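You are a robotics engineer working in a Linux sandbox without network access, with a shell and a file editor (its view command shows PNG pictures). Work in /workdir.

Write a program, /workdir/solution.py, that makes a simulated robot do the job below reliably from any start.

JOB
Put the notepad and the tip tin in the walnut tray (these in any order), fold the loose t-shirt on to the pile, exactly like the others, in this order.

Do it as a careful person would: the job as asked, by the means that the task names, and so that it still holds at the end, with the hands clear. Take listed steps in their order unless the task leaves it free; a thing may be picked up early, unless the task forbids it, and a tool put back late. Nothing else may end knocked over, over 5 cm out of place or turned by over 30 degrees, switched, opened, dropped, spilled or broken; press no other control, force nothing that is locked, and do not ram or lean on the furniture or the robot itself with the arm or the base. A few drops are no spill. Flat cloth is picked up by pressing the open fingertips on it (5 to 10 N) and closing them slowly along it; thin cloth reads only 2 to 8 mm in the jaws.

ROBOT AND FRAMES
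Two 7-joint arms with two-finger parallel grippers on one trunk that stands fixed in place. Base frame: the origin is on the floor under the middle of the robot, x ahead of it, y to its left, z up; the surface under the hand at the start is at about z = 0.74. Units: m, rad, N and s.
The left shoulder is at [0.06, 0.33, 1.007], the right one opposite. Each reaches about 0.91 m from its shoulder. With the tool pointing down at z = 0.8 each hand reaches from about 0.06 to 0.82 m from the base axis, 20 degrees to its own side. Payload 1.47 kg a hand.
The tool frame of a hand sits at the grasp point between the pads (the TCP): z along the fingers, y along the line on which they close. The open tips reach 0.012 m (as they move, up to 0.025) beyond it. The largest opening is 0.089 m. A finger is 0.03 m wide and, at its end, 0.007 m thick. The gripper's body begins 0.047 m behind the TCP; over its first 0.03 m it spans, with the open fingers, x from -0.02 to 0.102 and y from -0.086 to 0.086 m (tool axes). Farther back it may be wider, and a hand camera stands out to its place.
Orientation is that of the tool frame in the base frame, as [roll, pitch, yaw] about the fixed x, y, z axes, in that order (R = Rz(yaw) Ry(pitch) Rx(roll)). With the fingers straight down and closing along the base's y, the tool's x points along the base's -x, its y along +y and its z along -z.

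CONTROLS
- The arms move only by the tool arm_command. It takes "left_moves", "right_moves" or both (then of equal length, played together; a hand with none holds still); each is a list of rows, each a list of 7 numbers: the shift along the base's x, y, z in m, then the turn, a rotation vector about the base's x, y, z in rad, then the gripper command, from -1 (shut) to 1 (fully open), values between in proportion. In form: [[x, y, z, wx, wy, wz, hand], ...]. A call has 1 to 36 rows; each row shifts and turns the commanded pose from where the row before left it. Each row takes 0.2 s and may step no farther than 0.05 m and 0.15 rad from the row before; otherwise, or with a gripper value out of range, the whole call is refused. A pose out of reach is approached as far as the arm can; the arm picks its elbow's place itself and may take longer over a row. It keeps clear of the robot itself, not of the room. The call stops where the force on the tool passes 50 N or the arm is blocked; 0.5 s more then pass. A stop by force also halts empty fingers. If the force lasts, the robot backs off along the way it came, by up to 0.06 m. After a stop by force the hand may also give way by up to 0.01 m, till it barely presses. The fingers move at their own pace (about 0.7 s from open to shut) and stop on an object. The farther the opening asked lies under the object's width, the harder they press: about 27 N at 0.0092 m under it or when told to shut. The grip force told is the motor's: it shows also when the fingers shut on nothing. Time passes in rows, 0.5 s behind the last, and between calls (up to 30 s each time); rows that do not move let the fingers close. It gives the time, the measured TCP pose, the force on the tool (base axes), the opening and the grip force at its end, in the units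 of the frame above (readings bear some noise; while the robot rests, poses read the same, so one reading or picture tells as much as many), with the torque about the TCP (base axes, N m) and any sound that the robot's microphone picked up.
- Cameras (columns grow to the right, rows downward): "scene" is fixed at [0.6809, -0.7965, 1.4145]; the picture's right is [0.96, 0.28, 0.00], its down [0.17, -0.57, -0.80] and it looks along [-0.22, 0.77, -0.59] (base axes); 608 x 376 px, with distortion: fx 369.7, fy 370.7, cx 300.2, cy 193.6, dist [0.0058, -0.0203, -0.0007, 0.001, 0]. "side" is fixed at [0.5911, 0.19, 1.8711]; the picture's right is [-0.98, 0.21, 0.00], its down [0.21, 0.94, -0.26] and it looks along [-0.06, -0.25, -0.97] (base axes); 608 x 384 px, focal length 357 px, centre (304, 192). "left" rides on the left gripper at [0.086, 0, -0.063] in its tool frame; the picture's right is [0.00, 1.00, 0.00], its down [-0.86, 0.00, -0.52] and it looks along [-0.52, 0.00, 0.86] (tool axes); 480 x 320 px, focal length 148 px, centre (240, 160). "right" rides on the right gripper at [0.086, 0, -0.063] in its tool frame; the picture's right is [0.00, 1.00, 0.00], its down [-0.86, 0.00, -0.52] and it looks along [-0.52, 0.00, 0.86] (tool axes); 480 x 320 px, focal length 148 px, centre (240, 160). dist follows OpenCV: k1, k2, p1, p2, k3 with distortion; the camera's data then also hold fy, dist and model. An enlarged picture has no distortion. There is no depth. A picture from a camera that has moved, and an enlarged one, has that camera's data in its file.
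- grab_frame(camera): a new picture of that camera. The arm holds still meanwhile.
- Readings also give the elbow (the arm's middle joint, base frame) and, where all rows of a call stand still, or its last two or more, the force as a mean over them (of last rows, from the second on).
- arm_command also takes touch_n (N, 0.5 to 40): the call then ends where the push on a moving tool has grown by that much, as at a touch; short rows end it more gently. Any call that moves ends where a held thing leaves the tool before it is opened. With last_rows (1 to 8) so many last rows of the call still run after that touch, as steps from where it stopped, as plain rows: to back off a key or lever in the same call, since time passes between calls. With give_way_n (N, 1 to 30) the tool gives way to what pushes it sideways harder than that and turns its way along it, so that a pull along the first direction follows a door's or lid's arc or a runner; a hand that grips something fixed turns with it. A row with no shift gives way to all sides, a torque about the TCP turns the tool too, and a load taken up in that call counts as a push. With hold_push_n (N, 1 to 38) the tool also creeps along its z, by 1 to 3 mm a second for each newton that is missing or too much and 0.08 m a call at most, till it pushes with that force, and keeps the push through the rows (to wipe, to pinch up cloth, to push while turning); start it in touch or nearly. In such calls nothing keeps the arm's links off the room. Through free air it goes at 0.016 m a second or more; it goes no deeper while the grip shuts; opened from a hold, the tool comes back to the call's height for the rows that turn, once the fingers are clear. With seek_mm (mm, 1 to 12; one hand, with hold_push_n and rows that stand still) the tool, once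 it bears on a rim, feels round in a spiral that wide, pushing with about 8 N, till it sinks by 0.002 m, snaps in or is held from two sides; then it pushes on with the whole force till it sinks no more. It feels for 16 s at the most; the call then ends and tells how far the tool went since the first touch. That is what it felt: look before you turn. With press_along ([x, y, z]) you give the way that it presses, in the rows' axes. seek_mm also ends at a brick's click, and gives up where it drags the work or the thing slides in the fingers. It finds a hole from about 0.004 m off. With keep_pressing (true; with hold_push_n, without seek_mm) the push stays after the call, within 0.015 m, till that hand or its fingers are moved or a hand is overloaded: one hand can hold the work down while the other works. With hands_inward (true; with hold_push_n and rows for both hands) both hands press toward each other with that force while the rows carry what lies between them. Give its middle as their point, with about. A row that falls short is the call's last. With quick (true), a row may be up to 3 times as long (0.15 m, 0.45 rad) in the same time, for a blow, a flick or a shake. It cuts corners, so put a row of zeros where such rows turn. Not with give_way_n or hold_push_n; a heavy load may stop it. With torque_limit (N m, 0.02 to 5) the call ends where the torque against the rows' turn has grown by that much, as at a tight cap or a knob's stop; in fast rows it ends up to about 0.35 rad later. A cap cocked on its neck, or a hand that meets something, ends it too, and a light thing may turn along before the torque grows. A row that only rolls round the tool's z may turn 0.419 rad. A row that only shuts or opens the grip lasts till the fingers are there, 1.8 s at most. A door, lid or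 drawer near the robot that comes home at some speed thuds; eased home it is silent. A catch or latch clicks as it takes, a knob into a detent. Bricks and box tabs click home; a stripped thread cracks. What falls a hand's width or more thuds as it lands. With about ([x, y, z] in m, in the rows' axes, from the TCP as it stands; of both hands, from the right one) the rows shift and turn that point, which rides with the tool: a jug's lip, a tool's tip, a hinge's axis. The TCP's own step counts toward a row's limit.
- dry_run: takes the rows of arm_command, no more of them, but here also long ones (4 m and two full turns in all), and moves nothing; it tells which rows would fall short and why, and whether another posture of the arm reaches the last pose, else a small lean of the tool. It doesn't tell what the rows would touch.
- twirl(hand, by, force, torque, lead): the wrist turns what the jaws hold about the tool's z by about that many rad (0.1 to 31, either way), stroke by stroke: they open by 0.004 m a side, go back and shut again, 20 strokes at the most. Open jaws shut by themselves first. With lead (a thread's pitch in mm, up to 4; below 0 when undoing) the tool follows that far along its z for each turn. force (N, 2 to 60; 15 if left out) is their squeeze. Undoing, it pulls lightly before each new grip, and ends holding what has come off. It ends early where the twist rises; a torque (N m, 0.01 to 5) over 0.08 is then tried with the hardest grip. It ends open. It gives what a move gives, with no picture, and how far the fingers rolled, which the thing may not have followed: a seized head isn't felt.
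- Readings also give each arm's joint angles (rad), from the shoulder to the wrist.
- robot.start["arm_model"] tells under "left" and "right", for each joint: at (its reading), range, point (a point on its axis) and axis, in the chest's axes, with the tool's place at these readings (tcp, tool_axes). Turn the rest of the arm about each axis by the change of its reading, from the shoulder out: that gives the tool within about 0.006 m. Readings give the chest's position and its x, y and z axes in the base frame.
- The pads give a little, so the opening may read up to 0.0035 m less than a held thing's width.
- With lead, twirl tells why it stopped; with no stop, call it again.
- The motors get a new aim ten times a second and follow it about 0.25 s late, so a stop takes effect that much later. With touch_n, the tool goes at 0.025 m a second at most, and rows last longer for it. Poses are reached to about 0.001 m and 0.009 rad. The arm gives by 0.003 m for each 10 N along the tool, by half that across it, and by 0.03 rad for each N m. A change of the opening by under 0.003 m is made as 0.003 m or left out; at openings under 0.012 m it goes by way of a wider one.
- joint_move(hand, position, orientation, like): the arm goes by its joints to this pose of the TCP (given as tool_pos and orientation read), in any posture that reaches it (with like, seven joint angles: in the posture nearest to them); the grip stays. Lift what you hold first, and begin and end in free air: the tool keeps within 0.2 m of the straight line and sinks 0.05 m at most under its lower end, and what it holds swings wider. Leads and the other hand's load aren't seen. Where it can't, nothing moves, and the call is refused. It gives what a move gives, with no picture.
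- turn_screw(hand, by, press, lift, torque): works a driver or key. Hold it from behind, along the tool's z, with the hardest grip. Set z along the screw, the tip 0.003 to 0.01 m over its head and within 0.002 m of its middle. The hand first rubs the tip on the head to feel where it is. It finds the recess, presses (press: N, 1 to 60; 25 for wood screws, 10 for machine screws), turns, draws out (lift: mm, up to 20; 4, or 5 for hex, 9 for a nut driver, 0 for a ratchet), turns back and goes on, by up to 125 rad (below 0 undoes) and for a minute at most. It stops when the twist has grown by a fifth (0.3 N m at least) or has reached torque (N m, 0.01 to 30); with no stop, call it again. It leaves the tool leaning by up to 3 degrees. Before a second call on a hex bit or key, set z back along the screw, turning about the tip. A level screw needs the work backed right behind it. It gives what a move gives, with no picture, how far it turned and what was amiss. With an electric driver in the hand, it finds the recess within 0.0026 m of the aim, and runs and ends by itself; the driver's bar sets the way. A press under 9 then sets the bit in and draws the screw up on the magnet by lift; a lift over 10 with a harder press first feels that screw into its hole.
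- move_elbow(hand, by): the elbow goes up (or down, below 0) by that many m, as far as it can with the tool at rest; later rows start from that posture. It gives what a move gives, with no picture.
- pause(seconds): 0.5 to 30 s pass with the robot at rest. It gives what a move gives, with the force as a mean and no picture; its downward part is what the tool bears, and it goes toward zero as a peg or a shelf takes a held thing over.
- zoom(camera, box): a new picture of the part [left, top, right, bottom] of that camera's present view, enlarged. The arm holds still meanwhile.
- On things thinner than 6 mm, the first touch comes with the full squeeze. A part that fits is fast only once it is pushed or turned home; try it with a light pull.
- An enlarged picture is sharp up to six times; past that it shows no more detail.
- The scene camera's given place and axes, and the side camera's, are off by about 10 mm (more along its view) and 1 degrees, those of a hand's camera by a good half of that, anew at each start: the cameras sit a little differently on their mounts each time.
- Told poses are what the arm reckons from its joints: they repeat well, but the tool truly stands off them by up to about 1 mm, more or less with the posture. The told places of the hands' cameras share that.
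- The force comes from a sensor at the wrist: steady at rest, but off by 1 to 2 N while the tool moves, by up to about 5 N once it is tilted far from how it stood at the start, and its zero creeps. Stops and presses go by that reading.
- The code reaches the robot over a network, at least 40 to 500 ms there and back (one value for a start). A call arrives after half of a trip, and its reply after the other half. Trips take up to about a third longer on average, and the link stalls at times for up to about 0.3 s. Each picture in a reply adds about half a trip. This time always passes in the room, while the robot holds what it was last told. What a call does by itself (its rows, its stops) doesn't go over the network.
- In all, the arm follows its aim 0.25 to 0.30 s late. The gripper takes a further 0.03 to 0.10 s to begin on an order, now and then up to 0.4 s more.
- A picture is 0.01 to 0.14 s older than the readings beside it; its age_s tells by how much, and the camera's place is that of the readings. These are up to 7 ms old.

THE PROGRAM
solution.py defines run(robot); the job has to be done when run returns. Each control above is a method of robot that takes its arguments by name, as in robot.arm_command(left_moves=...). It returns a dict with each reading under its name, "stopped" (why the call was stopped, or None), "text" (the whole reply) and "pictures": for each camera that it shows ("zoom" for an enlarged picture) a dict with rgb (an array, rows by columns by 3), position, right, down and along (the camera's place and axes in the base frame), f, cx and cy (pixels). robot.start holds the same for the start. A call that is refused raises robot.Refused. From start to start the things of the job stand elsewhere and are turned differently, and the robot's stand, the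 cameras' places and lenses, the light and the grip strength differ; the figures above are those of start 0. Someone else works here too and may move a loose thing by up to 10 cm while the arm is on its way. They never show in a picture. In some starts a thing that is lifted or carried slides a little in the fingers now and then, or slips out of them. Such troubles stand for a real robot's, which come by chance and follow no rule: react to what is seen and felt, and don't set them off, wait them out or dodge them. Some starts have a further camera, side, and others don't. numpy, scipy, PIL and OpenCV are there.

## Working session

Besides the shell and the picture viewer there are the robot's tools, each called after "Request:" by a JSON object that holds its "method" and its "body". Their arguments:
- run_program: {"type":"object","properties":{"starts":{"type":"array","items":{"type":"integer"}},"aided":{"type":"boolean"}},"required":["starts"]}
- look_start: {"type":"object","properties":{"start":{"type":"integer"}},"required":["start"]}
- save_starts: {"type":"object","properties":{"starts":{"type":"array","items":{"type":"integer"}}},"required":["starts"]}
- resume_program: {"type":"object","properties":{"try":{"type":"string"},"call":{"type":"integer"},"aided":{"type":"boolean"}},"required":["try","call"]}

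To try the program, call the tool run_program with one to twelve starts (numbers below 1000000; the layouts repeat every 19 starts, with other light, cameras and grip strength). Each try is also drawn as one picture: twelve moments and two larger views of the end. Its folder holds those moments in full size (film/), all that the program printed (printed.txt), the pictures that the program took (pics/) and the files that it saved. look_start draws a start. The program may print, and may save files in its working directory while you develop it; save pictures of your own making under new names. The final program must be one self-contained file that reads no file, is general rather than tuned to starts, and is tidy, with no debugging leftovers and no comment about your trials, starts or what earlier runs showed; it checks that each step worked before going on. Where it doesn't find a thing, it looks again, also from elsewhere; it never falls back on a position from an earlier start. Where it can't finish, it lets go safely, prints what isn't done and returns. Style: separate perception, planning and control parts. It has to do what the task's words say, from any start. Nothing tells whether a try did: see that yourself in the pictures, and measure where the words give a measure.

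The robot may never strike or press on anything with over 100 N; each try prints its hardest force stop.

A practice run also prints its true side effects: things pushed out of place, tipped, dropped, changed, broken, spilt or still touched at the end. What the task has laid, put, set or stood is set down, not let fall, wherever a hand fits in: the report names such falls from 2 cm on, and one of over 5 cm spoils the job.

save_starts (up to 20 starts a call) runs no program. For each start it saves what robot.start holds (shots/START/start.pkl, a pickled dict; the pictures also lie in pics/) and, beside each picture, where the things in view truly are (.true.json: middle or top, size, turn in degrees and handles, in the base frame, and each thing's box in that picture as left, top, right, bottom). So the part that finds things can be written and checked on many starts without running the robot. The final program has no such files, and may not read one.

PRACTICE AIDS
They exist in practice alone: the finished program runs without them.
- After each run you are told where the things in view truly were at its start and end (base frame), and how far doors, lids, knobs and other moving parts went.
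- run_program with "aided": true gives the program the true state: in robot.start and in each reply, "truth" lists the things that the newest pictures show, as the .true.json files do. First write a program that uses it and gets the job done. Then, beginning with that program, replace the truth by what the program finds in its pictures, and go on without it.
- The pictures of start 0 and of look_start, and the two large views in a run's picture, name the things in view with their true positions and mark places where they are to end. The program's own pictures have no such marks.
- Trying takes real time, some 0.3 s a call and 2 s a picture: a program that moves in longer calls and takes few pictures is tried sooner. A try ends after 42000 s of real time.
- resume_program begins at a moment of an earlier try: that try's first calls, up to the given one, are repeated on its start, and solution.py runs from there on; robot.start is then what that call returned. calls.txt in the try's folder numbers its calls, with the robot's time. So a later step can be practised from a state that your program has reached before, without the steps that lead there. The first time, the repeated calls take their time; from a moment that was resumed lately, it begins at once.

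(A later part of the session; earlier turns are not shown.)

```bash
cd /workdir; cat dev/p3_shirt.py dev/p4_plan.py
```

```text
# ----------------------------------------------------------------------------
# Perception: the loose shirt
# ----------------------------------------------------------------------------

def pattern_points():
    """Evenly spaced points of the open shirt's outline, and their outward normals."""
    points, normals = [], []
    for a, b in zip(HALF_PATTERN[:-1], HALF_PATTERN[1:]):
        count = max(1, round(norm(b - a) / 0.006))
        points += [a + (b - a) * (k + 0.5) / count for k in range(count)]
        normals += [unit(b - a)[::-1] * (1, -1)] * count
    return np.vstack([points, np.multiply(points, (-1, 1))]), np.vstack([normals, np.multiply(normals, (-1, 1))])


PATTERN, PATTERN_NORMALS = pattern_points()
ACROSS, DOWN = PATTERN.T
COLLAR = (abs(ACROSS) < 0.115) & (DOWN < 0.1)
HEM = DOWN > SHIRT_LENGTH - 0.001


def shoulder_part(side, out_to):
    return (side * ACROSS > 0.115) & (side * ACROSS < out_to) & (DOWN < 0.17)


def side_part(side):
    return (side * ACROSS > SHIRT_HALF_WIDTH - 0.001) & (DOWN > 0.32)


def shoulder_down(across):
    return float(np.interp(abs(across), HALF_PATTERN[:7, 0], HALF_PATTERN[:7, 1]))


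class Cloth:
    """The loose shirt's silhouette and print as they lie on the table."""

    def __init__(self, mask, pale):
        self.mask = filled(mask)
        self.logo = pale & ~mask & (depth_in(self.mask) > 0.01)
        self.centre = GRID[self.mask].mean(0)
        rim = max(cv2.findContours(self.mask.astype(np.uint8), cv2.RETR_EXTERNAL, cv2.CHAIN_APPROX_NONE)[0], key=len)
        self.outline = ndimage.gaussian_filter1d(GRID[rim[:, 0, 1], rim[:, 0, 0]], 1.0, axis=0, mode='wrap')
        tangents = np.roll(self.outline, -3, axis=0) - np.roll(self.outline, 3, axis=0)
        self.normals = tangents[:, ::-1] * (1, -1) / (np.linalg.norm(tangents, axis=1, keepdims=True) + 1e-9)
        if sample(self.mask, self.outline + 0.006 * self.normals).mean() > 0.5:
            self.normals *= -1
        self.outline += self.normals * CELL / 2
        self.edges = cKDTree(np.hstack([self.outline, 0.015 * self.normals]))

    def nearest_edge(self, points, normals):
        """Distances to, and numbers of, the nearest outline points that face the same way."""
        return self.edges.query(np.concatenate([points, 0.015 * normals], -1))

    def tips(self, radius=0.035):
        """For each outline point: the share of cloth round it, and the way into the cloth."""
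        kernel = disc(radius).astype(np.float32)
        share = cv2.filter2D(self.mask.astype(np.float32), -1, kernel / kernel.sum())
        rows, cols = np.gradient(cv2.GaussianBlur(share, (0, 0), 2))
        inward = -np.stack([sample(rows, self.outline), sample(cols, self.outline)], -1)
        return sample(share, self.outline), inward / (np.linalg.norm(inward, axis=1, keepdims=True) + 1e-9)


def find_cloth(view, pile, z=TABLE_Z + 0.004):
    """The shirt's part that lies beside the pile, or None."""
    beside = (pile.beyond(GRID) > 0.012) & (GRID[..., 1] > pile.centre[1] - 0.4)
    cloth = view.cloth()
    parts = blobs(opened(view.footprint(cloth, z, z + 0.03) & beside, 0.008), 0.003)
    if not parts:
        return None
    pale = view.top(view.light > 1.6 * np.median(view.light[cloth > 0.99]), z) > 0.5
    near = depth_in(~parts[0]) < 0.04
    return Cloth(blobs((view.top(cloth, z) > 0.5) & beside & near, 0.0)[0], pale)


class Shirt:
    """The pattern laid over the cloth; across is positive on the near side of a shirt with its hem to the left."""

    def __init__(self, cloth, origin, frame):
        self.cloth, self.origin, self.frame = cloth, origin, frame
        self.across, self.down = unit(frame[:, 0]), unit(frame[:, 1])

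    def point(self, across, down):
        return self.origin + self.frame @ (across, down)

    def locate(self, points):
        return (points - self.origin) @ np.linalg.inv(self.frame).T

    def placed(self, part):
        return self.origin + PATTERN[part] @ self.frame.T, PATTERN_NORMALS[part] @ self.frame.T

    def shows(self, part, within=0.012):
        """The share of a part of the pattern that the silhouette follows."""
        return float(np.mean(self.cloth.nearest_edge(*self.placed(part))[0] < within))

    def face_up(self):
        across, down = self.locate(GRID[self.cloth.logo]).T
        return np.count_nonzero((abs(across) < 0.06) & (abs(down - LOGO_DOWN) < 0.08)) * CELL ** 2 > 2e-4

    def fitted(self, part, stiffness):
        """The pattern pulled on to the silhouette; the stiffer, the less it shears and stretches."""
        shirt = self
        for grasp in (0.04, 0.025, 0.015, 0.01, 0.008, 0.008):
            distance, index = self.cloth.nearest_edge(*shirt.placed(part))
            weight = 1 / (1 + (distance / grasp) ** 2)
            edge, normal = self.cloth.outline[index], self.cloth.normals[index]
            design = np.hstack([normal, normal * PATTERN[part, :1], normal * PATTERN[part, 1:]]) * weight[:, None]
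            turn, _, back = np.linalg.svd(shirt.frame)
            a, d = (turn @ back).T
            zero = np.zeros(2)
            strain = stiffness * np.array([np.r_[zero, a, zero], np.r_[zero, zero, d], 0.3 * np.r_[zero, d, a]])
            values = np.linalg.lstsq(np.vstack([design, strain]),
                                     np.r_[np.sum(edge * normal, 1) * weight, stiffness, stiffness, 0], rcond=None)[0]
            shirt = Shirt(self.cloth, values[:2], values[2:].reshape(2, 2).T)
        return shirt


def find_collar(cloth):
    """The pattern laid with its collar on the one in the silhouette, or None."""
    outline, span = cloth.outline, 2 * HALF_PATTERN[3, 0]
    yoke = COLLAR | shoulder_part(1, 0.2) | shoulder_part(-1, 0.2)
    candidates = []
    for k in range(0, len(outline), 2):
        ahead = outline[(k + np.arange(50, 110)) % len(outline)]
        other = ahead[np.argmin(abs(np.linalg.norm(ahead - outline[k], axis=1) - span))]
        origin, across = (outline[k] + other) / 2, unit(other - outline[k])
        down = np.array([across[1], -across[0]])
        if sample(cloth.mask, origin)[0]:
            continue
        for sign in (1, -1):
            shirt = Shirt(cloth, origin, sign * np.column_stack([across, down]))
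            if sample(cloth.mask, shirt.point(0, 0.05))[0]:
                misses = np.minimum(cloth.nearest_edge(*shirt.placed(yoke))[0], 0.015)
                candidates.append((np.average(misses, weights=1 + 2 * COLLAR[yoke]), k, shirt))
    if not candidates:
        return None
    shirt = min(candidates, key=lambda candidate: candidate[0])[2].fitted(yoke, 1.0)
    return shirt if shirt.shows(COLLAR, 0.008) > 0.75 else None


# ----------------------------------------------------------------------------
# Planning: tool poses within the arms' reach
# ----------------------------------------------------------------------------

FINGERS_DOWN = np.diag([1.0, -1.0, -1.0])
CAMERA_PLACE = np.array([0.086, 0.0, -0.063])
ALONG_X, ALONG_Y = np.pi / 2, 0.0  # the yaws at which the jaws close along the base's x and y


@dataclass
class Pose:
    """A waypoint; what is None stays as it is."""
    position: np.ndarray = None
    axes: np.ndarray = None
    opening: float = None

    def shifted(self, by, opening=None):
        return Pose(self.position + by, self.axes, opening)


def tool_axes(yaw, lean=0.0, towards=None):
    """Fingers down with the camera on the side of yaw, then leant so that they point out towards a bearing."""
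    towards = yaw if towards is None else towards
    tilt = Rotation.from_rotvec(lean * at(heading(towards - np.pi / 2), 0))
    return (tilt * Rotation.from_euler('z', yaw)).as_matrix() @ FINGERS_DOWN


def outward(hand, point):
    return bearing(point[:2] - SHOULDER[hand][:2])


def slack(hand, point, axes):
    """How much farther the arm could stretch at this pose."""
    arm = point - SHOULDER[hand]
    along = arm @ axes[:, 2]
    return ARM_SPAN - np.hypot(norm(arm - along * axes[:, 2]) - WRIST_OFFSET, along - WRIST_LENGTH)


def reach_left(hand, offset, z, reach=0.885):
    """How far the hand gets from its shoulder along one level axis, at an offset along the other."""
    return float(np.sqrt(max(reach ** 2 - offset ** 2 - (z - SHOULDER[hand][2]) ** 2, 0.0)))


def farthest_x(hand, y, z, reach=0.885):
    return SHOULDER[hand][0] + reach_left(hand, y - SHOULDER[hand][1], z, reach)


def carrying(hand, point, yaw, spare=0.025):
    """A pose in the air that leans away from the shoulder no more than the reach asks."""
    point, best = np.array(point, float), (-np.inf, None)
    for lean in np.arange(0, 2.3, 0.05):
        axes = tool_axes(yaw, lean, outward(hand, point))
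        best = max(best, (slack(hand, point, axes), axes), key=lambda option: option[0])
        if best[0] > spare:
            break
    return Pose(point, best[1])


def tip_drop(lean, opening):
    """How far the fingertips lie under the TCP."""
    beyond = np.interp(opening, (0.035, 0.05, 0.07, 0.089), (0.025, 0.023, 0.019, 0.012))
    return float(beyond * np.cos(lean) + 0.015 * np.sin(lean))


@dataclass
class Stance:
    """How a hand stands on a surface, with both fingertips equally low."""
    xy: np.ndarray
    yaw: float
    lean: float

    def pose(self, surface, opening):
        return Pose(at(self.xy, surface + tip_drop(self.lean, opening)), tool_axes(self.yaw, self.lean), opening)


def stance_at(hand, xy, yaw, most_turn=0.9, most_lean=1.0):
    """The stance nearest to upright at that yaw (or its opposite) which reaches the place, or None."""
    yaw = outward(hand, xy) + half_turn(yaw - outward(hand, xy))
    crossing = xy[1] * (1 if hand == RIGHT else -1)
    least_lean = min(most_lean, float(np.interp(crossing, (0.2, 0.4), (0.0, 0.3))))
    options = [(lean + 0.8 * abs(turn), lean, yaw + turn) for lean in np.arange(least_lean, most_lean + 0.01, 0.05)
               for turn in np.linspace(-most_turn, most_turn, 2 * int(most_turn / 0.1 + 0.5) + 1)]
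    for _, lean, turned in sorted(options):
        if slack(hand, at(xy, TABLE_Z + 0.04), tool_axes(turned, lean)) > 0.01:
            return Stance(np.array(xy, float), turned, lean)
    return None


def looking(hand, target, height):
    """A pose whose camera looks at a place on the table, from as nearly over it as the arm gets."""
    home = SHOULDER[hand][:2] + (0.3, 0)
    over = np.array([target[0], min(target[1], 0.12) if hand == RIGHT else max(target[1], -0.12)])
    for share in np.arange(1, -0.01, -0.05):
        eye = at(home + share * (over - home), TABLE_Z + height)
        sight = unit(at(target, TABLE_Z) - eye)
        axes = tool_axes(0, np.arccos(-sight[2]), bearing(sight)) @ FINGERS_DOWN @ tool_axes(0, 0.25)
        if slack(hand, eye - axes @ CAMERA_PLACE, axes) > 0.02:
            break
    return Pose(eye - axes @ CAMERA_PLACE, axes, FULL_OPENING)


def calibration_poses(hand, target):
    """Poses that show a landmark from several sides, distances and rolls."""
    towards, poses = outward(hand, target), []
    for lean, distance, roll in ((0.6, 0.5, 0.0), (0.4, 0.36, 0.9), (0.4, 0.36, -0.9), (0.8, 0.24, 0.0)):
        axes = tool_axes(towards + roll, lean, towards)
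        poses.append(Pose(target - axes[:, 2] * distance, axes))
    return poses


def paths_of(waypoints, yaws, spare=0.025):
    """Each hand's way through its points, carrying at its yaw."""
    return {hand: [carrying(hand, point, yaws[hand], spare) for point in points] for hand, points in waypoints.items()}


def tip_to_take(cloth, table, near):
    """The stance of the left hand on the most pointed end of the cloth near a place, or None."""
    share, inward = cloth.tips()
    places = cloth.outline + 0.02 * inward
    cost = share + 0.5 * np.linalg.norm(places - near, axis=1)
    usable = ((places[:, 0] > table.near + 0.03) & (places[:, 1] < table.left - 0.13)
              & (np.linalg.norm(places - SHOULDER[LEFT][:2], axis=1) < 0.84))
    if not usable.any():
        return None
    best = np.argmin(np.where(usable, cost, np.inf))
    return stance_at(LEFT, places[best], bearing(inward[best]), most_turn=1.5)
```

```bash
cd /workdir; cat dev/p5_ctl.py dev/p7_fold.py dev/p8_dev.py
```

```text
# ----------------------------------------------------------------------------
# Control
# ----------------------------------------------------------------------------

# Paces as the most that one row shifts and turns.
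FREE, BRISK, STEADY, CREEP = (0.12, 0.4), (0.07, 0.25), (0.049, 0.148), (0.003, 0.05)
PARK_POSTURE = [0.0, -0.74, 0.0, 1.85, 0.0, 1.53, 0.0]
FINGER_FREE_BOX = [90, 0, 390, 200]
ONE_LAYER, TWO_LAYERS = 0.0012, 0.005  # the least opening that such a pinch of cloth reads


def grip_command(opening):
    return float(np.clip(2 * opening / FULL_OPENING - 1, -1, 1))


class Arms:
    """Moves, grips and pictures, with the latest readings."""

    def __init__(self, robot):
        self.robot, self.readings = robot, dict(robot.start)
        self.opening = {hand: self.width(hand) for hand in HANDS}
        self.mounts = {hand: np.zeros(6) for hand in HANDS}

    def call(self, control, **arguments):
        try:
            reply = getattr(self.robot, control)(**arguments)
        except self.robot.Refused as refusal:
            raise Mishap(f'{control} was refused: {refusal}')
        self.readings.update(reply)
        trace_call(self, control, reply)  # DEV
        return reply

    def position(self, hand):
        return np.array(self.readings[hand + '_tool_pos'], float)

    def axes(self, hand):
        return Rotation.from_euler('xyz', self.readings[hand + '_orientation']).as_matrix()

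    def width(self, hand):
        return self.readings[hand + '_width']

    def span(self):
        return norm(self.position(LEFT) - self.position(RIGHT))

    def raised(self, hand, by):
        return Pose(self.position(hand) + by * UP)

    def look(self, hand, box=FINGER_FREE_BOX):
        if box is None:
            picture = self.call('grab_frame', camera=hand)['pictures'][hand]
        else:
            picture = self.call('zoom', camera=hand, box=box)['pictures']['zoom']
        return View(hand, picture, self.mounts[hand])

    def park(self, hand):
        """Go by the joints to a high pose with the camera outward, from which the whole table is in reach."""
        self.call('joint_move', hand=hand, position=[0.36, float(SHOULDER[hand][1]), 1.3], like=PARK_POSTURE,
                  orientation=Rotation.from_matrix(tool_axes(0, 0.5)).as_euler('xyz').tolist())

    def rows(self, paths, pace):
        """Rows that take the hands through their waypoints in step."""
        state = {hand: Pose(self.position(hand), self.axes(hand), self.opening[hand]) for hand in paths}
        rows = {hand: [] for hand in paths}
        for k in range(max(map(len, paths.values()))):
            legs = {}
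            for hand, path in paths.items():
                old, new = state[hand], path[min(k, len(path) - 1)]
                new = Pose(*(a if b is None else b for a, b in zip(vars(old).values(), vars(new).values())))
                legs[hand] = np.r_[new.position - old.position, Rotation.from_matrix(new.axes @ old.axes.T).as_rotvec()]
                state[hand] = new
            count = max(1, *(int(np.ceil(max(norm(leg[:3]) / pace[0], norm(leg[3:]) / pace[1]))) for leg in legs.values()))
            for hand, leg in legs.items():
                rows[hand] += [[*(leg / count).tolist(), state[hand].opening]] * count
        return rows

    def play(self, rows, **options):
        """Run rows whose last number is the opening; tells whether a touch that was asked for ended them."""
        for first in range(0, max(map(len, rows.values())), 36):
            batch = {hand: own[first:first + 36] for hand, own in rows.items()}
            self.opening.update({hand: own[-1][6] for hand, own in batch.items()})
            moves = {hand + '_moves': [[*row[:6], grip_command(row[6])] for row in own] for hand, own in batch.items()}
            stopped = self.call('arm_command', **moves, **options)['stopped']
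            if stopped and 'touch_n' not in options:
                raise Mishap(f'a move ended early ({stopped})')
            if stopped:
                return True
        return False

    def follow(self, paths, pace=STEADY, **options):
        if pace[0] > 0.05:
            options['quick'] = True
        return self.play(self.rows(paths, pace), **options)

    def go(self, hand, *path, pace=STEADY, **options):
        return self.follow({hand: path}, pace, **options)

    def feel_down(self, hand, most):
        """Lower the hand until it, or what it holds, touches something."""
        return self.go(hand, self.raised(hand, -most), pace=CREEP, touch_n=3.5)

    def arrive(self, poses):
        """Make sure that the hands have got to these poses."""
        def off():
            return max(norm(self.position(hand) - pose.position) for hand, pose in poses.items())

        if off() > 0.005:
            self.follow({hand: [pose] for hand, pose in poses.items()})
        if off() > 0.015:
            raise Mishap('a hand did not get to its place')

    def pinch(self, stances, surface=TABLE_Z, opening=0.04):
        """Press the open fingertips on the cloth and close them slowly along it."""
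        if None in stances.values():
            raise Mishap('the cloth is out of reach')
        poses = {hand: stance.pose(surface + 0.005, opening) for hand, stance in stances.items()}
        self.follow({hand: [pose.shifted(0.05 * UP - 0.08 * pose.axes[:, 2], opening), pose.shifted(0.05 * UP)]
                     for hand, pose in poses.items()}, FREE)
        self.follow({hand: [pose] for hand, pose in poses.items()})
        self.arrive(poses)
        self.play({hand: [[0.0] * 6 + [w] for w in np.linspace(opening, 0, 6)] for hand in poses}, hold_push_n=7.5)

    def holding(self, hands, least=ONE_LAYER):
        return all(self.width(hand) > least for hand in hands)

    def expect_cloth(self, hands, least=ONE_LAYER):
        if not self.holding(hands, least):
            raise Mishap('the cloth is not in the fingers')

    def stretch(self, most, force=2.5):
        """Draw the hands apart till the cloth between them is taut; gives their distance."""
        apart = unit(self.position(LEFT) - self.position(RIGHT)) * most / 2
        self.follow({LEFT: [Pose(self.position(LEFT) + apart)], RIGHT: [Pose(self.position(RIGHT) - apart)]},
                    (0.005, 0.05), touch_n=force)
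        self.expect_cloth(HANDS)
        return self.span()

    def release(self, hands, opening=0.04):
        """Open the fingers and draw them out of the cloth."""
        self.follow({hand: [Pose(opening=opening)] * 3 + [self.raised(hand, 0.05).shifted(-0.05 * self.axes(hand)[:, 2])]
                     for hand in hands})


# ----------------------------------------------------------------------------
# The job: the shirt
# ----------------------------------------------------------------------------

NEAR, FAR = 1, -1
FOLD_WIDTH = 0.278
CROSS_FOLD = 0.365  # from the collar's peaks
FOLD_BEYOND_PINCH = 0.01
LAY_Z = TABLE_Z + 0.043
# A tuck lifts the fold's line inward till the flap hangs free, and lays it back over the flap: (inward, height).
TUCK_PATH = ((0.06, 0.175), (0.24, 0.27), (0.17, 0.135), (0.04, 0.055), (-0.015, 0.043))


class Folding:
    """Spreads the shirt to the left of the pile, folds it and lays it on the pile."""

    def __init__(self, arms, bench):
        self.arms, self.bench = arms, bench
        self.on_pile = False

    @property
    def near(self):
        return self.bench.table.near

    @property
    def beside(self):
        """The y at which the free part of the table begins."""
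        return max(corner[1] for corner in self.bench.pile.corners()) - 0.005

    def fold(self):
        """Tells whether the shirt lies neatly on the pile in the end."""
        for _ in range(ROUNDS):
            try:
                shirt = self.lay_flat()
                shirt = self.tuck(shirt, NEAR)
                shirt = self.tuck(shirt, FAR)
                self.lay_on_pile(shirt)
                return True
            except Mishap as mishap:
                print(f't-shirt: {mishap}')
                self.let_go()
        return False

    def let_go(self):
        """Lower what the hands hold to the table, open them and get clear."""
        arms = self.arms
        try:
            high = [hand for hand in HANDS if arms.opening[hand] == 0 and arms.position(hand)[2] > TABLE_Z + 0.15]
            if high:
                places = {RIGHT: self.beside + 0.15, LEFT: self.beside + 0.45}
                arms.follow({hand: [carrying(hand, (self.near + 0.25, places[hand], TABLE_Z + 0.12), ALONG_X)]
                             for hand in high})
        except Mishap as mishap:
            print(f'letting go: {mishap}')
        try:
            arms.release(HANDS, 0.06)
        except Mishap as mishap:
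            print(f'letting go: {mishap}')

    def see(self):
        """Look at the cloth from over the free part of the table."""
        arms, bench = self.arms, self.bench
        middle = (self.near + 0.3, self.beside + 0.38)
        arms.follow({LEFT: [looking(LEFT, middle, 0.6)], RIGHT: [looking(RIGHT, bench.pile.centre, 0.5)]}, FREE)
        view = arms.look(LEFT)
        cloth = find_cloth(view, bench.pile)
        keep(self, 'see', view, cloth)  # DEV
        return cloth

    # Spreading

    def lay_flat(self):
        """Bring the shirt to lie flat and face up, with its hem to the left."""
        cloth = self.see()
        if cloth is None:
            raise Mishap('it is not to be seen')
        self.take_tip(cloth.centre + (0, 0.3))
        self.lay_by_side(self.hold_side())
        shirt = self.body_in(self.see())
        if shirt is None or not shirt.face_up():
            raise Mishap('it does not lie flat')
        return shirt

    def body_in(self, cloth):
        shirt = cloth and find_collar(cloth)
        if shirt:
            shirt = shirt.fitted(COLLAR | shoulder_part(FAR, 0.2) | side_part(FAR) | HEM, 1.0)
        trace_shirt(self, shirt)  # DEV
        return shirt

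    def take_tip(self, near):
        """Pinch a pointed end of the cloth with the left hand."""
        arms, bench = self.arms, self.bench
        for _ in range(3):
            cloth = self.see()
            stance = cloth and tip_to_take(cloth, bench.table, near)
            if stance:
                place = (cloth.centre + stance.xy) / 2
                cloth = bench.search(lambda view: find_cloth(view, bench.pile, TABLE_Z + 0.008), 'it', place, LEFT, 0.48)
                stance = tip_to_take(cloth, bench.table, near)
            trace('tip', stance)  # DEV
            arms.pinch({LEFT: stance}, opening=0.045)
            if arms.holding([LEFT]):
                return
            arms.release([LEFT])
        raise Mishap('no end of it could be pinched')

    def draw_line(self):
        """Hang the shirt from the left hand, and lay it out so that its lowest end lies near the pile."""
        arms, x, y = self.arms, self.near + 0.2, self.beside + 0.14
        arms.follow({LEFT: [arms.raised(LEFT, 0.09)] + [carrying(LEFT, point, ALONG_X) for point in
                                                        ((x, y + 0.1, 1.3), (x, y + 0.05, 1.62), (x, y, 1.55))],
                     RIGHT: [Pose(), looking(RIGHT, self.bench.pile.centre, 0.5)]}, BRISK)
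        arms.go(LEFT, carrying(LEFT, (x, y + 0.58, 0.98), ALONG_X))
        arms.expect_cloth([LEFT])

    def take_far_end(self):
        """Pinch the end of the laid-out cloth with the right hand."""
        arms, bench = self.arms, self.bench
        for _ in range(3):
            view = arms.look(RIGHT)
            cloth = find_cloth(view, bench.pile, TABLE_Z + 0.01)
            keep(self, 'line', view, cloth)  # DEV
            if cloth is None:
                break
            inner = GRID[(depth_in(cloth.mask) > 0.018) & (GRID[..., 0] > self.near + 0.03)]
            arms.pinch({RIGHT: stance_at(RIGHT, inner[np.argmin(inner[:, 1])], ALONG_X)}, opening=0.055)
            if arms.holding([RIGHT]):
                return
            arms.release([RIGHT])
            arms.go(RIGHT, looking(RIGHT, bench.pile.centre, 0.5), pace=FREE)
        raise Mishap('its far end could not be pinched')

    def lay_diagonal(self):
        """Stretch the shirt between both hands and lay it away from the robot; the right hand lets go."""
        arms, yaws = self.arms, {LEFT: ALONG_X, RIGHT: ALONG_X}
        shoulder_reach = SHOULDER[RIGHT][1] + reach_left(RIGHT, self.near, TABLE_Z + 0.04, 0.83)
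        y = min(self.beside + 0.03, shoulder_reach - 0.35, self.bench.table.left - 0.92)
        x, gap = self.near + 0.08, min(arms.span(), 0.7)
        lift = paths_of({RIGHT: [(x, y + 0.03, 1.25)], LEFT: [(x, y + 0.03 + gap, 1.25)]}, yaws, 0.07)
        arms.follow({RIGHT: [arms.raised(RIGHT, 0.06)] + lift[RIGHT], LEFT: [Pose()] + lift[LEFT]}, BRISK)
        length = arms.stretch(0.85 - gap) - 0.015
        z = LAY_Z + (0.015 if y > self.beside else 0.045)
        end = min(self.near + (0.44 if y > self.beside else 0.41), farthest_x(RIGHT, y, z), farthest_x(LEFT, y + length, z))
        trace('diagonal', length, y, end)  # DEV
        arms.follow(paths_of({RIGHT: [(end - 0.37, y, 1.17), (end, y, z)],
                              LEFT: [(end - 0.37, y + length, 1.17), (end, y + length, z)]}, yaws))
        cuff = arms.position(RIGHT)[:2]
        arms.release([RIGHT], 0.06)
        return cuff

    def hold_side(self):
        """With a hem corner in the left hand, get the shoulder of the same side into the right; gives that hand's twist."""
        arms = self.arms
        for _ in range(HANGS):
            self.draw_line()
            self.take_far_end()
            cuff = self.lay_diagonal()
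            arms.go(RIGHT, looking(RIGHT, cuff + (-0.22, 0.27), 0.5), pace=FREE)
            view = arms.look(RIGHT)
            cloth = find_cloth(view, self.bench.pile)
            shirt = cloth and find_collar(cloth)
            keep(self, 'diag', view, cloth)  # DEV
            if shirt:
                across, down = shirt.locate(arms.position(LEFT)[:2])
                side = NEAR if across > 0 else FAR
                trace('left at', across, down, 'shoulder', shirt.shows(shoulder_part(side, 0.25)), shirt.face_up())  # DEV
                if norm((abs(across) - SHIRT_HALF_WIDTH, down - SHIRT_LENGTH)) < 0.13 and shirt.shows(shoulder_part(side, 0.25)) > 0.8:
                    stance = stance_at(RIGHT, shirt.point(side * SIDE_HOLD, shoulder_down(SIDE_HOLD) + 0.02), bearing(shirt.down))
                    trace('shoulder', stance)  # DEV
                    arms.pinch({RIGHT: stance})
                    if arms.holding([RIGHT]):
                        return stance.yaw - bearing(shirt.down)
                    arms.release([RIGHT])
            arms.go(RIGHT, looking(RIGHT, self.bench.pile.centre, 0.5), pace=FREE)
        raise Mishap('it does not open out')

    def lay_by_side(self, twist):
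        """Hang the shirt by one side and draw it down towards the robot, so that it lies flat."""
        arms, y = self.arms, self.beside + 0.1
        yaws = {RIGHT: ALONG_X + twist, LEFT: ALONG_X + 0.5}
        gap = min(arms.span() - 0.04, 0.54)
        x = self.near + 0.25
        lift = paths_of({RIGHT: [(x, y, 1.3)], LEFT: [(x, y + gap, 1.35)]}, yaws, 0.05)
        arms.follow({hand: [arms.raised(hand, 0.06)] + lift[hand] for hand in HANDS}, BRISK)
        length = arms.stretch(0.66 - gap) - 0.012
        start = min(self.near + 0.54, farthest_x(RIGHT, y, 1.2), farthest_x(LEFT, y + length, 1.25))
        end = self.near + 0.07
        trace('side', length, start, end)  # DEV
        # (share of the way out, the right hand's height, how much higher and nearer the left one is)
        steps = ((0.97, 1.29, 0.05, 0), (0.97, 1.17, 0.05, 0), (0.55, 0.97, 0.04, 0.02), (0.07, LAY_Z + 0.01, 0.015, 0.04),
                 (0, LAY_Z, 0, 0.045))
        arms.follow(paths_of({RIGHT: [(end + s * (start - end), y, z) for s, z, _, _ in steps],
                              LEFT: [(end + s * (start - end) - dx, y + length, z + dz) for s, z, dz, dx in steps]}, yaws))
        arms.expect_cloth(HANDS)
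        arms.release(HANDS)

    # Folding

    def tuck(self, shirt, side):
        """Fold one side under along the shirt's length."""
        arms, mask = self.arms, shirt.cloth.mask
        widths = np.array([FOLD_WIDTH, FOLD_WIDTH - 0.012])
        folds = widths / 2
        if side == FAR:
            made = np.array([run_length(mask, shirt.point(0, down), shirt.across) for down in (0.1, 0.62)])
            trace('near fold', made)  # DEV
            folds = folds + np.clip(0.7 * (folds - made), -0.015, 0.015)
        top, bottom = side * (folds - FOLD_BEYOND_PINCH)
        hem = shirt.point(bottom, 0.6)
        places = {RIGHT: shirt.point(top, shoulder_down(top) + 0.022),
                  LEFT: hem + (run_length(mask, hem, shirt.down) - 0.022) * shirt.down}
        stances = {hand: stance_at(hand, places[hand], bearing(shirt.down)) for hand in HANDS}
        trace('tuck', top, bottom, stances)  # DEV
        arms.pinch(stances)
        arms.follow({hand: [arms.raised(hand, 0.03)] for hand in HANDS})
        arms.expect_cloth(HANDS)
        line = places[LEFT] - places[RIGHT]
        extra = arms.stretch(0.04, 1.5) - 0.006 - norm(line)
        trace('extra', extra)  # DEV
        places = {hand: places[hand] + sign * extra / 2 * unit(line) for hand, sign in ((LEFT, 1), (RIGHT, -1))}
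        inward = side * heading(bearing(line) - np.pi / 2)
        arms.follow(paths_of({hand: [at(places[hand] + s * inward, TABLE_Z + z) for s, z in TUCK_PATH] for hand in HANDS},
                             {hand: stances[hand].yaw for hand in HANDS}))
        arms.expect_cloth(HANDS)
        arms.release(HANDS)
        cloth = self.see()
        shirt = self.body_in(cloth) if side == NEAR else cloth and find_collar(cloth)
        if shirt is None:
            raise Mishap('a tuck spoilt it')
        return shirt

    def strip_in(self, cloth, rough):
        """The rectangle of the tucked shirt near a rough one, centred on the middle of its hem and facing that way."""
        box = centred(cloth.mask, rough, np.linspace(-0.2, 0.24, 12))
        return Box(box.point(run_length(cloth.mask, box.centre, heading(box.yaw))), box.size, box.yaw)

    def cross_stances(self, cloth, strip, to_fold, shift=0.0):
        """Where the hands pinch the strip across its middle: just inside its two folded sides."""
        (near,), (far,) = edges_of(cloth.mask, strip, [-to_fold])
        places = {LEFT: strip.point(-to_fold, 0.035 - far), RIGHT: strip.point(-to_fold, near - 0.035)}
        return {hand: stance_at(hand, place - (0, shift), strip.yaw - np.pi / 2, most_turn=0.5, most_lean=0.45)
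                for hand, place in places.items()}

    def draw_nearer(self, shirt, by):
        """Draw the strip by its shoulders towards the pile."""
        arms = self.arms
        places = {LEFT: shirt.point(-0.11, 0.05), RIGHT: shirt.point(0.11, 0.05)}
        stances = {hand: stance_at(hand, place, bearing(shirt.down) - np.pi / 2) for hand, place in places.items()}
        arms.pinch(stances)
        z = self.bench.pile_top + 0.048
        arms.follow(paths_of({hand: [at(place - (0, 0.01), z), at(place - (0, by), z)] for hand, place in places.items()},
                             {hand: stances[hand].yaw for hand in HANDS}))
        arms.release(HANDS)

    def lay_on_pile(self, shirt):
        """Lift the strip across its middle and lay it on the pile, with the hem's half underneath."""
        arms, bench, cloth = self.arms, self.bench, shirt.cloth
        before = arms.look(RIGHT)
        pile = bench.pile = find_pile(before, bench.pile_top) or bench.pile
        keep(self, 'before', before, None)  # DEV
        strip = self.strip_in(cloth, Box(shirt.point(0, 0.36), (SHIRT_LENGTH, FOLD_WIDTH), bearing(shirt.down)))
        to_fold = (strip.centre - shirt.origin) @ heading(strip.yaw) - CROSS_FOLD
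        trace('strip', strip, to_fold, 'collar', (shirt.origin - strip.centre) @ heading(strip.yaw + np.pi / 2), edges_of(cloth.mask, strip, -np.arange(0.6, 0, -0.08)))  # DEV
        shift = next((s for s in np.arange(0, 0.35, 0.02) if all(self.cross_stances(cloth, strip, to_fold, s).values())), 0)
        if shift:
            self.draw_nearer(shirt, shift + 0.03)
            cloth = self.see()
            strip = self.strip_in(cloth, Box(strip.point(-0.28) - (0, shift + 0.03), strip.size, strip.yaw))
        for _ in range(3):
            stances = self.cross_stances(cloth, strip, to_fold)
            trace('cross', shift, stances)  # DEV
            arms.pinch(stances, TABLE_Z + 0.003, 0.05)
            arms.follow({hand: [arms.raised(hand, 0.02)] for hand in HANDS})
            if arms.holding(HANDS, TWO_LAYERS):
                break
            arms.release(HANDS, 0.05)
            cloth = self.see()
            strip = self.strip_in(cloth, Box(strip.point(-0.28), strip.size, strip.yaw))
        middle, line = (stances[LEFT].xy + stances[RIGHT].xy) / 2, stances[LEFT].xy - stances[RIGHT].xy
        begin, end = bearing(line), pile.yaw + np.pi / 2

        def carry(steps, gap):
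            paths = {}
            for hand, sign, keeps in ((LEFT, 1, 1), (RIGHT, -1, 0.85)):
                paths[hand] = [carrying(hand, at(xy + sign * gap / 2 * heading(angle), z), stances[hand].yaw + keeps * (angle - begin))
                               for xy, z, angle in steps]
            arms.follow(paths)

        hang = bench.pile_top + 0.41
        carry([(middle, TABLE_Z + 0.11, begin), (middle - (0, 0.05), 1.05, begin + 0.1), (middle - (0, 0.13), hang, begin + 0.5)], norm(line))
        gap = arms.stretch(0.05, 1.5) - 0.008
        out = min(0.21, farthest_x(LEFT, pile.point(0.2, gap / 2)[1], hang, 0.895) - pile.point(0, gap / 2)[0])
        trace('gap', gap, out)  # DEV
        self.on_pile = True
        carry([((middle + pile.point(0.15)) / 2 - (0, 0.07), hang, end - 0.2), (pile.point(out), hang - 0.01, end)], gap)
        carry([(pile.point(min(out, 0.185)), hang - 0.06, end), (pile.point(-0.11), bench.pile_top + 0.08, end),
               (pile.point(-0.17), bench.pile_top + 0.045, end)], gap)
        arms.release(HANDS)
        self.see()
        keep(self, 'after', arms.look(RIGHT), None)  # DEV


def run(robot):
    arms = Arms(robot)
    undone = [f'the {TIN.name} in the tray', f'the {NOTEPAD.name} in the tray', 'the t-shirt folded on the pile']
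    try:
        bench = Bench(arms)
        trace(bench.pile, bench.table)  # DEV
        stowing = Stowing(arms, bench)
        for item in (TIN, NOTEPAD):
            if stowing.stow(item):
                undone.remove(f'the {item.name} in the tray')
        if Folding(arms, bench).fold():
            undone.pop()
    except Mishap as mishap:
        print(mishap)
    print('Not done: ' + ', '.join(undone) if undone else 'Done.')


ROUNDS, HANGS, SIDE_HOLD = 1, 3, 0.195
import time, pickle
np.set_printoptions(precision=3, suppress=True, linewidth=250, legacy='1.25')
LOG = open('log.txt', 'w'); T0 = time.time(); COUNT = [0, 0]
def trace(*a):
    import re
    print('   ', re.sub(r'(\d\.\d{4})\d+', r'\1', ' '.join(map(str, a))).replace('array', '').replace('\n', ''), file=LOG, flush=True)
def trace_call(arms, control, r):
    COUNT[0] += 1
    if control in ('zoom', 'grab_frame'): return
    odd = [l[:200] for l in r['text'].split('\n') if 'reach' in l or 'sound' in l]
    st = r['stopped'] or ''
    print(f"{COUNT[0]} [{time.time()-T0:.0f}s t={r.get('t')}]", 'touch' if 'as was asked' in st else st, *odd,
          *[f"| {np.round(arms.position(h),3).tolist()} w{arms.width(h):.4f} f{arms.readings[h+'_ft_force']}" for h in HANDS], file=LOG, flush=True)
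def truth(arms):
    return next((t for t in arms.readings.get('truth') or [] if t['name'] == 'staff t-shirt'), None)
def keep(job, tag, view, cloth):
    COUNT[1] += 1
    trace('KEEP', COUNT[1], tag, 'call', COUNT[0], truth(job.arms))
    pickle.dump(dict(tag=tag, hand=view.hand, picture=dict(view.picture), mounts=job.arms.mounts, pile=vars(job.bench.pile), table=vars(job.bench.table), truth=job.arms.readings.get('truth'), call=COUNT[0]), open(f'k{COUNT[1]:02d}_{tag}.pkl', 'wb'))
def trace_shirt(job, s):
    if s: trace('shirt', s.origin, s.frame.T, 'up', s.face_up(), 'collar %.2f far shoulder %.2f far side %.2f hem %.2f' % (s.shows(COLLAR), s.shows(shoulder_part(FAR, 0.2)), s.shows(side_part(FAR)), s.shows(HEM & (abs(ACROSS) < 0.12))))
```

```bash
cd /workdir; cat dev/p2_find.py dev/p6_job.py dev/kv.py dev/ed.py dev/build.sh dev/util.py
```

```text
# ----------------------------------------------------------------------------
# Perception: the table, the pile, the tray and the small things
# ----------------------------------------------------------------------------

@dataclass
class Table:
    """The two edges that bound the work: the near one (x) and the left one (y)."""
    near: float
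    left: float


def run_length(mask, start, direction, limit=0.45):
    """How far the mask goes on from a point in a direction."""
    steps = np.arange(0, limit, CELL / 2)
    inside = sample(mask, start + np.outer(steps, direction))
    return float(steps[np.argmin(inside)]) if not inside.all() else limit


def edges_of(mask, box, stations):
    """How far the mask reaches to the left and to the right of a rectangle's axis, at stations along it."""
    side = heading(box.yaw + np.pi / 2)
    return np.array([[run_length(mask, box.point(s), way) for s in stations] for way in (side, -side)])


def centred(mask, box, stations):
    """The rectangle shifted sideways and turned on to the mask's middle line."""
    left, right = edges_of(mask, box, stations)
    slope, offset = np.polyfit(stations, (left - right) / 2, 1)
    return Box(box.point(0, offset), box.size, box.yaw + slope)


def find_pile(view, top):
    """The rectangle of the folded shirts, from their fold to their collar's peaks, or None."""
    for part in blobs(opened(view.top(view.cloth(), top - 0.006) > 0.5, 0.006), 0.06):
        box, solid = Box.around(GRID[part]), hull(part)
        if box.measures(PILE_SIZE, 0.05) and area(filled(part)) > 0.78 * np.prod(box.size):
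            box = centred(solid, box, np.linspace(-0.13, 0.1, 12))
            to_fold = run_length(solid, box.centre, -heading(box.yaw))
            return Box(box.point(PILE_SIZE[0] / 2 - to_fold), PILE_SIZE, box.yaw)
    return None


def find_table(view, pile):
    """The table's edges, each as the sharpest fall in brightness away from the pile."""
    light = np.log(view.top(view.light, TABLE_Z) + 1)

    def edge(profile, places, low, high):
        rise = np.gradient(ndimage.gaussian_filter1d(profile, 1.5))
        return float(places[np.argmax(np.where((places > low) & (places < high), rise, -np.inf))])

    x, y = pile.centre
    near = edge(-np.median(light[:, (GRID_Y > y + 0.2) & (GRID_Y < y + 0.9)], axis=1), GRID_X, x - 0.4, x - 0.18)
    left = edge(np.median(light[(GRID_X > near + 0.03) & (GRID_X < near + 0.6)], axis=0), GRID_Y, y + 0.9, y + 1.3)
    return Table(near, left)


def find_tray(view, pile):
    """The tray's outer rectangle, or None."""
    rim = TABLE_Z + TRAY_HEIGHT
    around = abs(pile.beyond(GRID) - 0.05) < 0.04
    wood = np.percentile(view.top(view.light, rim)[around], 75)
    dark = (view.light < 0.55 * wood) & (view.redness < 0.2) & (view.warmth > 0.05)
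    for part in blobs(opened(view.footprint(dark, TABLE_Z, rim) & (pile.beyond(GRID) > 0.005), 0.002), 0.004):
        box = Box.around(GRID[part])
        if box.measures(TRAY_SIZE, 0.02):
            return box
    return None


def tin_shapes(view):
    """Silhouettes of the picture's yellow things, made whole where glare cuts into them."""
    yellow = (view.yellow > 0.27) & (view.redness < 0.0) & (view.warmth < 0.27) & (view.light > 30)
    _, labels, stats, _ = cv2.connectedComponentsWithStats(yellow.astype(np.uint8))
    sizes = stats[1:, cv2.CC_STAT_AREA]
    return [hull(labels == k + 1) for k in np.argsort(-sizes)[:6] if sizes[k] > 20]


def find_item(view, item, region, floor):
    """The rectangle of the tin or the notepad, standing at height floor in the region, or None."""
    if item is TIN:
        parts = [view.footprint(shape, floor, floor + item.height) & region for shape in tin_shapes(view)]
    else:
        cover = view.top((view.warmth < 0.06) & (view.blue > 0.72) & (view.light > 30), floor + item.height) > 0.5
        parts = blobs(opened(filled(closed(cover & region, 0.002)), 0.008), 0.0)
    for part in parts:
        if area(part) > 0.45 * item.length * item.width:
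            box = Box.around(GRID[part])
            if box.measures((item.length, item.width), 0.02):
                return box if box.size[0] > box.size[1] else Box(box.centre, box.size[::-1], box.yaw + np.pi / 2)
    return None


def sight_tin(view, near):
    """The middle of the tin's silhouette, in pixels, or None."""
    if view.covers(Box(near[:2], (0.09, 0.09), 0), near[2]):
        for shape in tin_shapes(view):
            middle = np.argwhere(shape).mean(0)[::-1]
            if norm(middle - view.pixel(near)) < 0.04 * view.picture['f'] / norm(near - view.position):
                return middle
    return None


def sight_tray(view, pile):
    """The middle of the tray, in pixels, or None."""
    tray = find_tray(view, pile)
    if tray is None or not view.covers(tray, TABLE_Z):
        return None
    return view.pixel(at(tray.centre, TABLE_Z + TRAY_HEIGHT / 2))


# ----------------------------------------------------------------------------
# The job: getting to know the table, and the small things
# ----------------------------------------------------------------------------

class Bench:
    """What is known of the table, the pile and the tray, and the looks that tell it."""

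    def __init__(self, arms):
        self.arms, self.pile_top = arms, TABLE_Z + 0.04
        for hand in (RIGHT, LEFT):
            arms.park(hand)
        self.pile = self.search(lambda view: find_pile(view, self.pile_top), 'the pile', (0.5, -0.2))
        self.calibrate()
        self.find_pile()
        self.table = find_table(arms.look(LEFT, None), self.pile)

    def search(self, find, what, place, hand=RIGHT, height=0.52):
        """Look for something from over a place, and then from elsewhere."""
        for shift, higher in (((0, 0), 0), ((-0.1, 0.12), 0.06), ((0.08, -0.12), -0.06), ((0, 0.25), 0.08)):
            self.arms.go(hand, looking(hand, np.add(place, shift), height + higher), pace=FREE)
            found = find(self.arms.look(hand))
            if found is not None:
                return found
        raise Mishap(f'{what} is not to be seen')

    def find_pile(self):
        self.pile = self.search(lambda view: find_pile(view, self.pile_top), 'the pile', self.pile.centre)

    def find_tray(self):
        return self.search(lambda view: find_tray(view, self.pile), 'the tray', self.pile.point(0.2))

    def item_in(self, view, item):
        """The item's rectangle and the height of what it stands on, or None."""
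        on_pile = find_item(view, item, self.pile.beyond(GRID) < 0.05, self.pile_top)
        if on_pile is not None and self.pile.beyond(on_pile.centre) < 0:
            return on_pile, self.pile_top
        beside = find_item(view, item, self.pile.beyond(GRID) < 0.3, TABLE_Z + TRAY_FLOOR / 2)
        return None if beside is None else (beside, TABLE_Z)

    def find_item(self, item):
        return self.search(lambda view: self.item_in(view, item), 'the ' + item.name, self.pile.point(0.12))

    def calibrate(self):
        """Correct both hand cameras' mounts from several looks at the tin and the tray."""
        arms = self.arms
        for _ in range(2):
            box, floor = self.find_item(TIN)
            marks = {'tin': at(box.centre, floor + TIN.height / 2), 'tray': at(self.find_tray().centre, TABLE_Z)}
            views = []
            for hand in (RIGHT, LEFT):
                for pose in calibration_poses(hand, marks['tin']):
                    arms.go(hand, pose, pace=FREE)
                    views.append(arms.look(hand))
                arms.park(hand)
                views.append(arms.look(hand, None))
            sightings = [(view, name, pixel) for view in views
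                         for name, pixel in (('tin', sight_tin(view, marks['tin'])), ('tray', sight_tray(view, self.pile)))
                         if pixel is not None]
            if len(sightings) >= 10:
                mounts, _, misses = calibrate(sightings, marks)
                trace('calibration', len(sightings), np.percentile(misses, [50, 85, 100]), mounts)  # DEV
                if np.percentile(misses, 85) < 2:
                    arms.mounts = mounts
                    return


class Stowing:
    """Takes the small things from the pile to the tray with the right hand."""

    def __init__(self, arms, bench):
        self.arms, self.bench = arms, bench

    def is_in(self, tray, box, item):
        rim = [box.centre + item.width / 2 * heading(a) for a in np.arange(8) * np.pi / 4]
        return tray.beyond(rim if item is TIN else box.corners()).max() < 0.004

    def stow(self, item):
        """Tells whether the item is seen in the tray in the end."""
        for tries_left in range(5, -1, -1):
            try:
                tray = self.bench.find_tray()
                box, floor = self.bench.find_item(item)
                trace(item.name, box, floor, tray)  # DEV
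                if self.is_in(tray, box, item):
                    return True
                if tries_left:
                    self.put(item, tray, *self.pick(item, tray, box, floor))
            except Mishap as mishap:
                print(f'{item.name}: {mishap}')
                self.let_go()
        return False

    def place_in(self, tray, item):
        """The stance for setting the item down, as near to its place in the tray as the arm gets."""
        for nearer in np.linspace(0, (TRAY_SIZE[0] - item.length) / 2 - 0.012, 3):
            stance = stance_at(RIGHT, tray.point(-nearer, item.place), tray.yaw, most_turn=0.2, most_lean=0.85)
            if stance:
                return stance
        return Stance(tray.point(-nearer, item.place), tray.yaw, 0.95)

    def pick(self, item, tray, box, floor):
        """Grip the item, leaning as the tray will ask; gives that lean and the TCP's height over the item's foot."""
        arms, opening = self.arms, item.width + 0.028
        goal = self.place_in(tray, item)
        for _ in range(4):
            stance = Stance(box.centre, goal.yaw if item is TIN else half_turn(box.yaw), goal.lean)
            over = stance.pose(floor + item.height + 0.008, opening)
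            arms.go(RIGHT, over.shifted(-0.1 * over.axes[:, 2], opening), pace=FREE)
            seen, floor = self.bench.item_in(arms.look(RIGHT), item) or self.bench.find_item(item)
            moved, box = norm(seen.centre - box.centre), seen
            if moved < 0.015:
                break
        stance = Stance(box.centre, goal.yaw if item is TIN else half_turn(box.yaw), goal.lean)
        arms.go(RIGHT, stance.pose(floor + item.height + 0.008, opening))
        touched = arms.feel_down(RIGHT, item.height + 0.022)
        found = arms.position(RIGHT)[2] - tip_drop(stance.lean, opening)
        trace('floor', found, touched, box)  # DEV
        if found > floor + 0.01:
            raise Mishap('a finger came down on something')
        grip = stance.pose(found + 0.004, item.width)
        arms.go(RIGHT, Pose(grip.position), *[Pose(opening=item.width - 0.007)] * 3)
        self.expect(item)
        return stance.lean, grip.position[2] - found

    def expect(self, item):
        if abs(self.arms.width(RIGHT) - item.width) > 0.005:
            raise Mishap('it is not in the fingers')

    def put(self, item, tray, lean, stand):
        """Carry the item low over the pile and set it down on the tray's floor."""
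        arms = self.arms
        carry = self.bench.pile_top + 0.01 + stand
        start = Pose(at(arms.position(RIGHT), carry), arms.axes(RIGHT))
        arms.go(RIGHT, start)
        for _ in range(3):
            self.expect(item)
            seen = find_tray(arms.look(LEFT, None), self.bench.pile)
            if seen is not None and norm(seen.centre - tray.centre) > 0.012:
                tray = seen
            goal = self.place_in(tray, item)
            arms.go(RIGHT, Pose(at(goal.xy, carry), tool_axes(goal.yaw, lean)))
            self.expect(item)
            arms.feel_down(RIGHT, carry - stand - TABLE_Z + 0.008)
            foot = arms.position(RIGHT)[2] - stand
            trace('foot', foot)  # DEV
            if foot < TABLE_Z + TRAY_FLOOR + 0.011:
                arms.go(RIGHT, *[Pose(opening=item.width + 0.012)] * 3, arms.raised(RIGHT, 0.09))
                return
            arms.go(RIGHT, Pose(at(goal.xy, carry)), start)
        raise Mishap("it does not get down to the tray's floor")

    def let_go(self):
        """Set down what the hand may still hold, and get clear."""
        arms = self.arms
        try:
            if arms.width(RIGHT) > arms.opening[RIGHT] + 0.002:
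                arms.feel_down(RIGHT, 0.06)
            arms.go(RIGHT, *[Pose(opening=arms.width(RIGHT) + 0.012)] * 3, arms.raised(RIGHT, 0.1))
        except Mishap as mishap:
            print(f'letting go: {mishap}')


"""kv.py RUN TAGS [starts] : sheet of kept views"""
import pickle, sys, glob, os
exec(''.join(open(f).read() for f in sorted(glob.glob('/workdir/dev/p[0-4]_*.py'))))
sys.path.insert(0,'/workdir/dev'); from util import sheet
def kept(run,start):
    out=[]
    for f in sorted(glob.glob(f'/workdir/runs/{run}_start{start}/k*.pkl')):
        k=pickle.load(open(f,'rb')); k['n']=int(os.path.basename(f)[1:3]); k['view']=View(k['hand'],k['picture'],k['mounts'][k['hand']])
        k['pile']=Box(**k['pile']); k['table']=Table(**k['table']); k['shirt']=next((t for t in k['truth'] or [] if t['name']=='staff t-shirt'),None); out.append(k)
    return out
def starts(run): return sorted(int(d.split('start')[1]) for d in glob.glob(f'/workdir/runs/{run}_start*'))
def draw(k,z=0.744,gain=True):
    im=k['view'].top(k['picture']['rgb'],z)
    if gain: im=im*min(2,200/max(np.percentile(im[...,0][im[...,0]>0],80),1))
    im=np.clip(im,0,255).astype(np.uint8)[:,:,::-1].copy()
    if k['shirt']:
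        for i,p in enumerate(k['shirt']['own_corners']):
            r,c=cell_of(p[:2]); cv2.putText(im,str(i),(int(c)-4,int(r)+4),0,0.45,(255,255,0),1)
    return im
def crop(k,im):
    r,c=map(int,cell_of([k['table'].near,k['pile'].centre[1]])); im=np.pad(im,((100,100),(100,100),(0,0))); r+=100;c+=100
    return im[r-350:r+30,c-510:c-10]
if __name__=='__main__':
    run=sys.argv[1]; ims=[];labs=[]
    for spec in sys.argv[3:] or map(str,starts(run)):
        s,_,ns=spec.partition(':'); K=kept(run,s)
        for k in K:
            if (str(k['n']) in ns.split(',')) if ns else (k['tag'] in sys.argv[2].split(',') and k['n']>2):
                ims.append(crop(k,draw(k))); labs.append(f"{s}:{k['n']} {k['tag']} c{k['call']}")
    cols=int(os.environ.get('C',6)); w=1800//cols if cols>3 else 500
    sheet(ims,cols,'/workdir/tmp/a.png',size=(w,int(w*0.76)),labels=labs)
def sub(f,a,b):
    import glob
    f=glob.glob(f'/workdir/dev/p{f}_*.py')[0]
    s=open(f).read(); assert s.count(a)==1,(f,s.count(a),a); open(f,'w').write(s.replace(a,b))
def between(f,a,b,new):
    import glob
    f=glob.glob(f'/workdir/dev/p{f}_*.py')[0]
    s=open(f).read(); assert s.count(a)==1,(f,s.count(a),a); i=s.index(a); j=s.index(b,i) if b else len(s); open(f,'w').write(s[:i]+new+s[j:])
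#!/bin/bash
cd /workdir/dev
if [ "$1" = final ]; then cat p[0-7]_*.py | grep -v '# DEV$' > ../solution.py
else cat p[0-8]_*.py "$@" > ../solution.py; fi
python3 -m py_compile ../solution.py; wc -l ../solution.py
import json, cv2, numpy as np, glob, os
def load(path):
    path=path[:-4] if path.endswith('.png') else path
    d=json.load(open(path+'.json'))
    for k in ('position','right','down','along','dist'):
        if k in d: d[k]=np.array(d[k],float)
    d['rgb']=cv2.imread(path+'.png')[:,:,::-1].copy()
    return d
def proj(p,P):
    q=np.asarray(P,float)-p['position']
    x,y,z=q@p['right'],q@p['down'],q@p['along']
    z=np.where(z>1e-3,z,np.nan)
    x,y=x/z,y/z
    if 'dist' in p:
        k1,k2,p1,p2,k3=p['dist']; r2=x*x+y*y; g=1+k1*r2+k2*r2**2+k3*r2**3
        x,y=x*g+2*p1*x*y+p2*(r2+2*x*x), y*g+p1*(r2+2*y*y)+2*p2*x*y
        x=np.where(r2<1.5,x,np.nan)
    return np.stack([p['cx']+p['f']*x,p['cy']+p.get('fy',p['f'])*y],-1)
def ortho(p,z=0.74,x=(0.1,1.2),y=(-0.7,1.3),res=0.002,grid=True):
    X,Y=np.meshgrid(np.arange(x[1],x[0],-res),np.arange(y[1],y[0],-res),indexing='ij')
    uv=np.nan_to_num(proj(p,np.stack([X,Y,np.full_like(X,z)],-1)),nan=-10).astype(np.float32)-0.5
    im=cv2.remap(p['rgb'][:,:,::-1],uv[...,0],uv[...,1],cv2.INTER_LINEAR)
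    if grid:
        for a in np.arange(np.ceil(x[0]*10),x[1]*10+.01)/10:
            r=int(round((x[1]-a)/res)); cv2.putText(im,f'{a:.1f}',(0,r+4),0,0.4,(255,255,0),1)
            for b in np.arange(np.ceil(y[0]*10),y[1]*10+.01)/10:
                c=int(round((y[1]-b)/res)); cv2.circle(im,(c,r),1,(255,255,0),-1)
        for b in np.arange(np.ceil(y[0]*10),y[1]*10+.01)/10:
            cv2.putText(im,f'{b:.1f}',(int((y[1]-b)/res)-10,12),0,0.4,(255,255,0),1)
    return im
def sheet(ims,cols,out,size=None,labels=None):
    ims=[cv2.imread(i) if isinstance(i,str) else i for i in ims]
    size=size or (ims[0].shape[1],ims[0].shape[0])
    res=[]
    for k,i in enumerate(ims):
        s=min(size[0]/i.shape[1],size[1]/i.shape[0])
        j=cv2.resize(i,(int(i.shape[1]*s),int(i.shape[0]*s)),interpolation=cv2.INTER_AREA)
        c=np.zeros((size[1],size[0],3),np.uint8); c[:j.shape[0],:j.shape[1]]=j
        if labels: cv2.putText(c,str(labels[k]),(3,size[1]-6),0,0.5,(0,255,0),1)
        res.append(c)
    while len(res)%cols: res.append(np.zeros_like(res[0]))
    cv2.imwrite(out,np.vstack([np.hstack(res[i:i+cols]) for i in range(0,len(res),cols)]))
```

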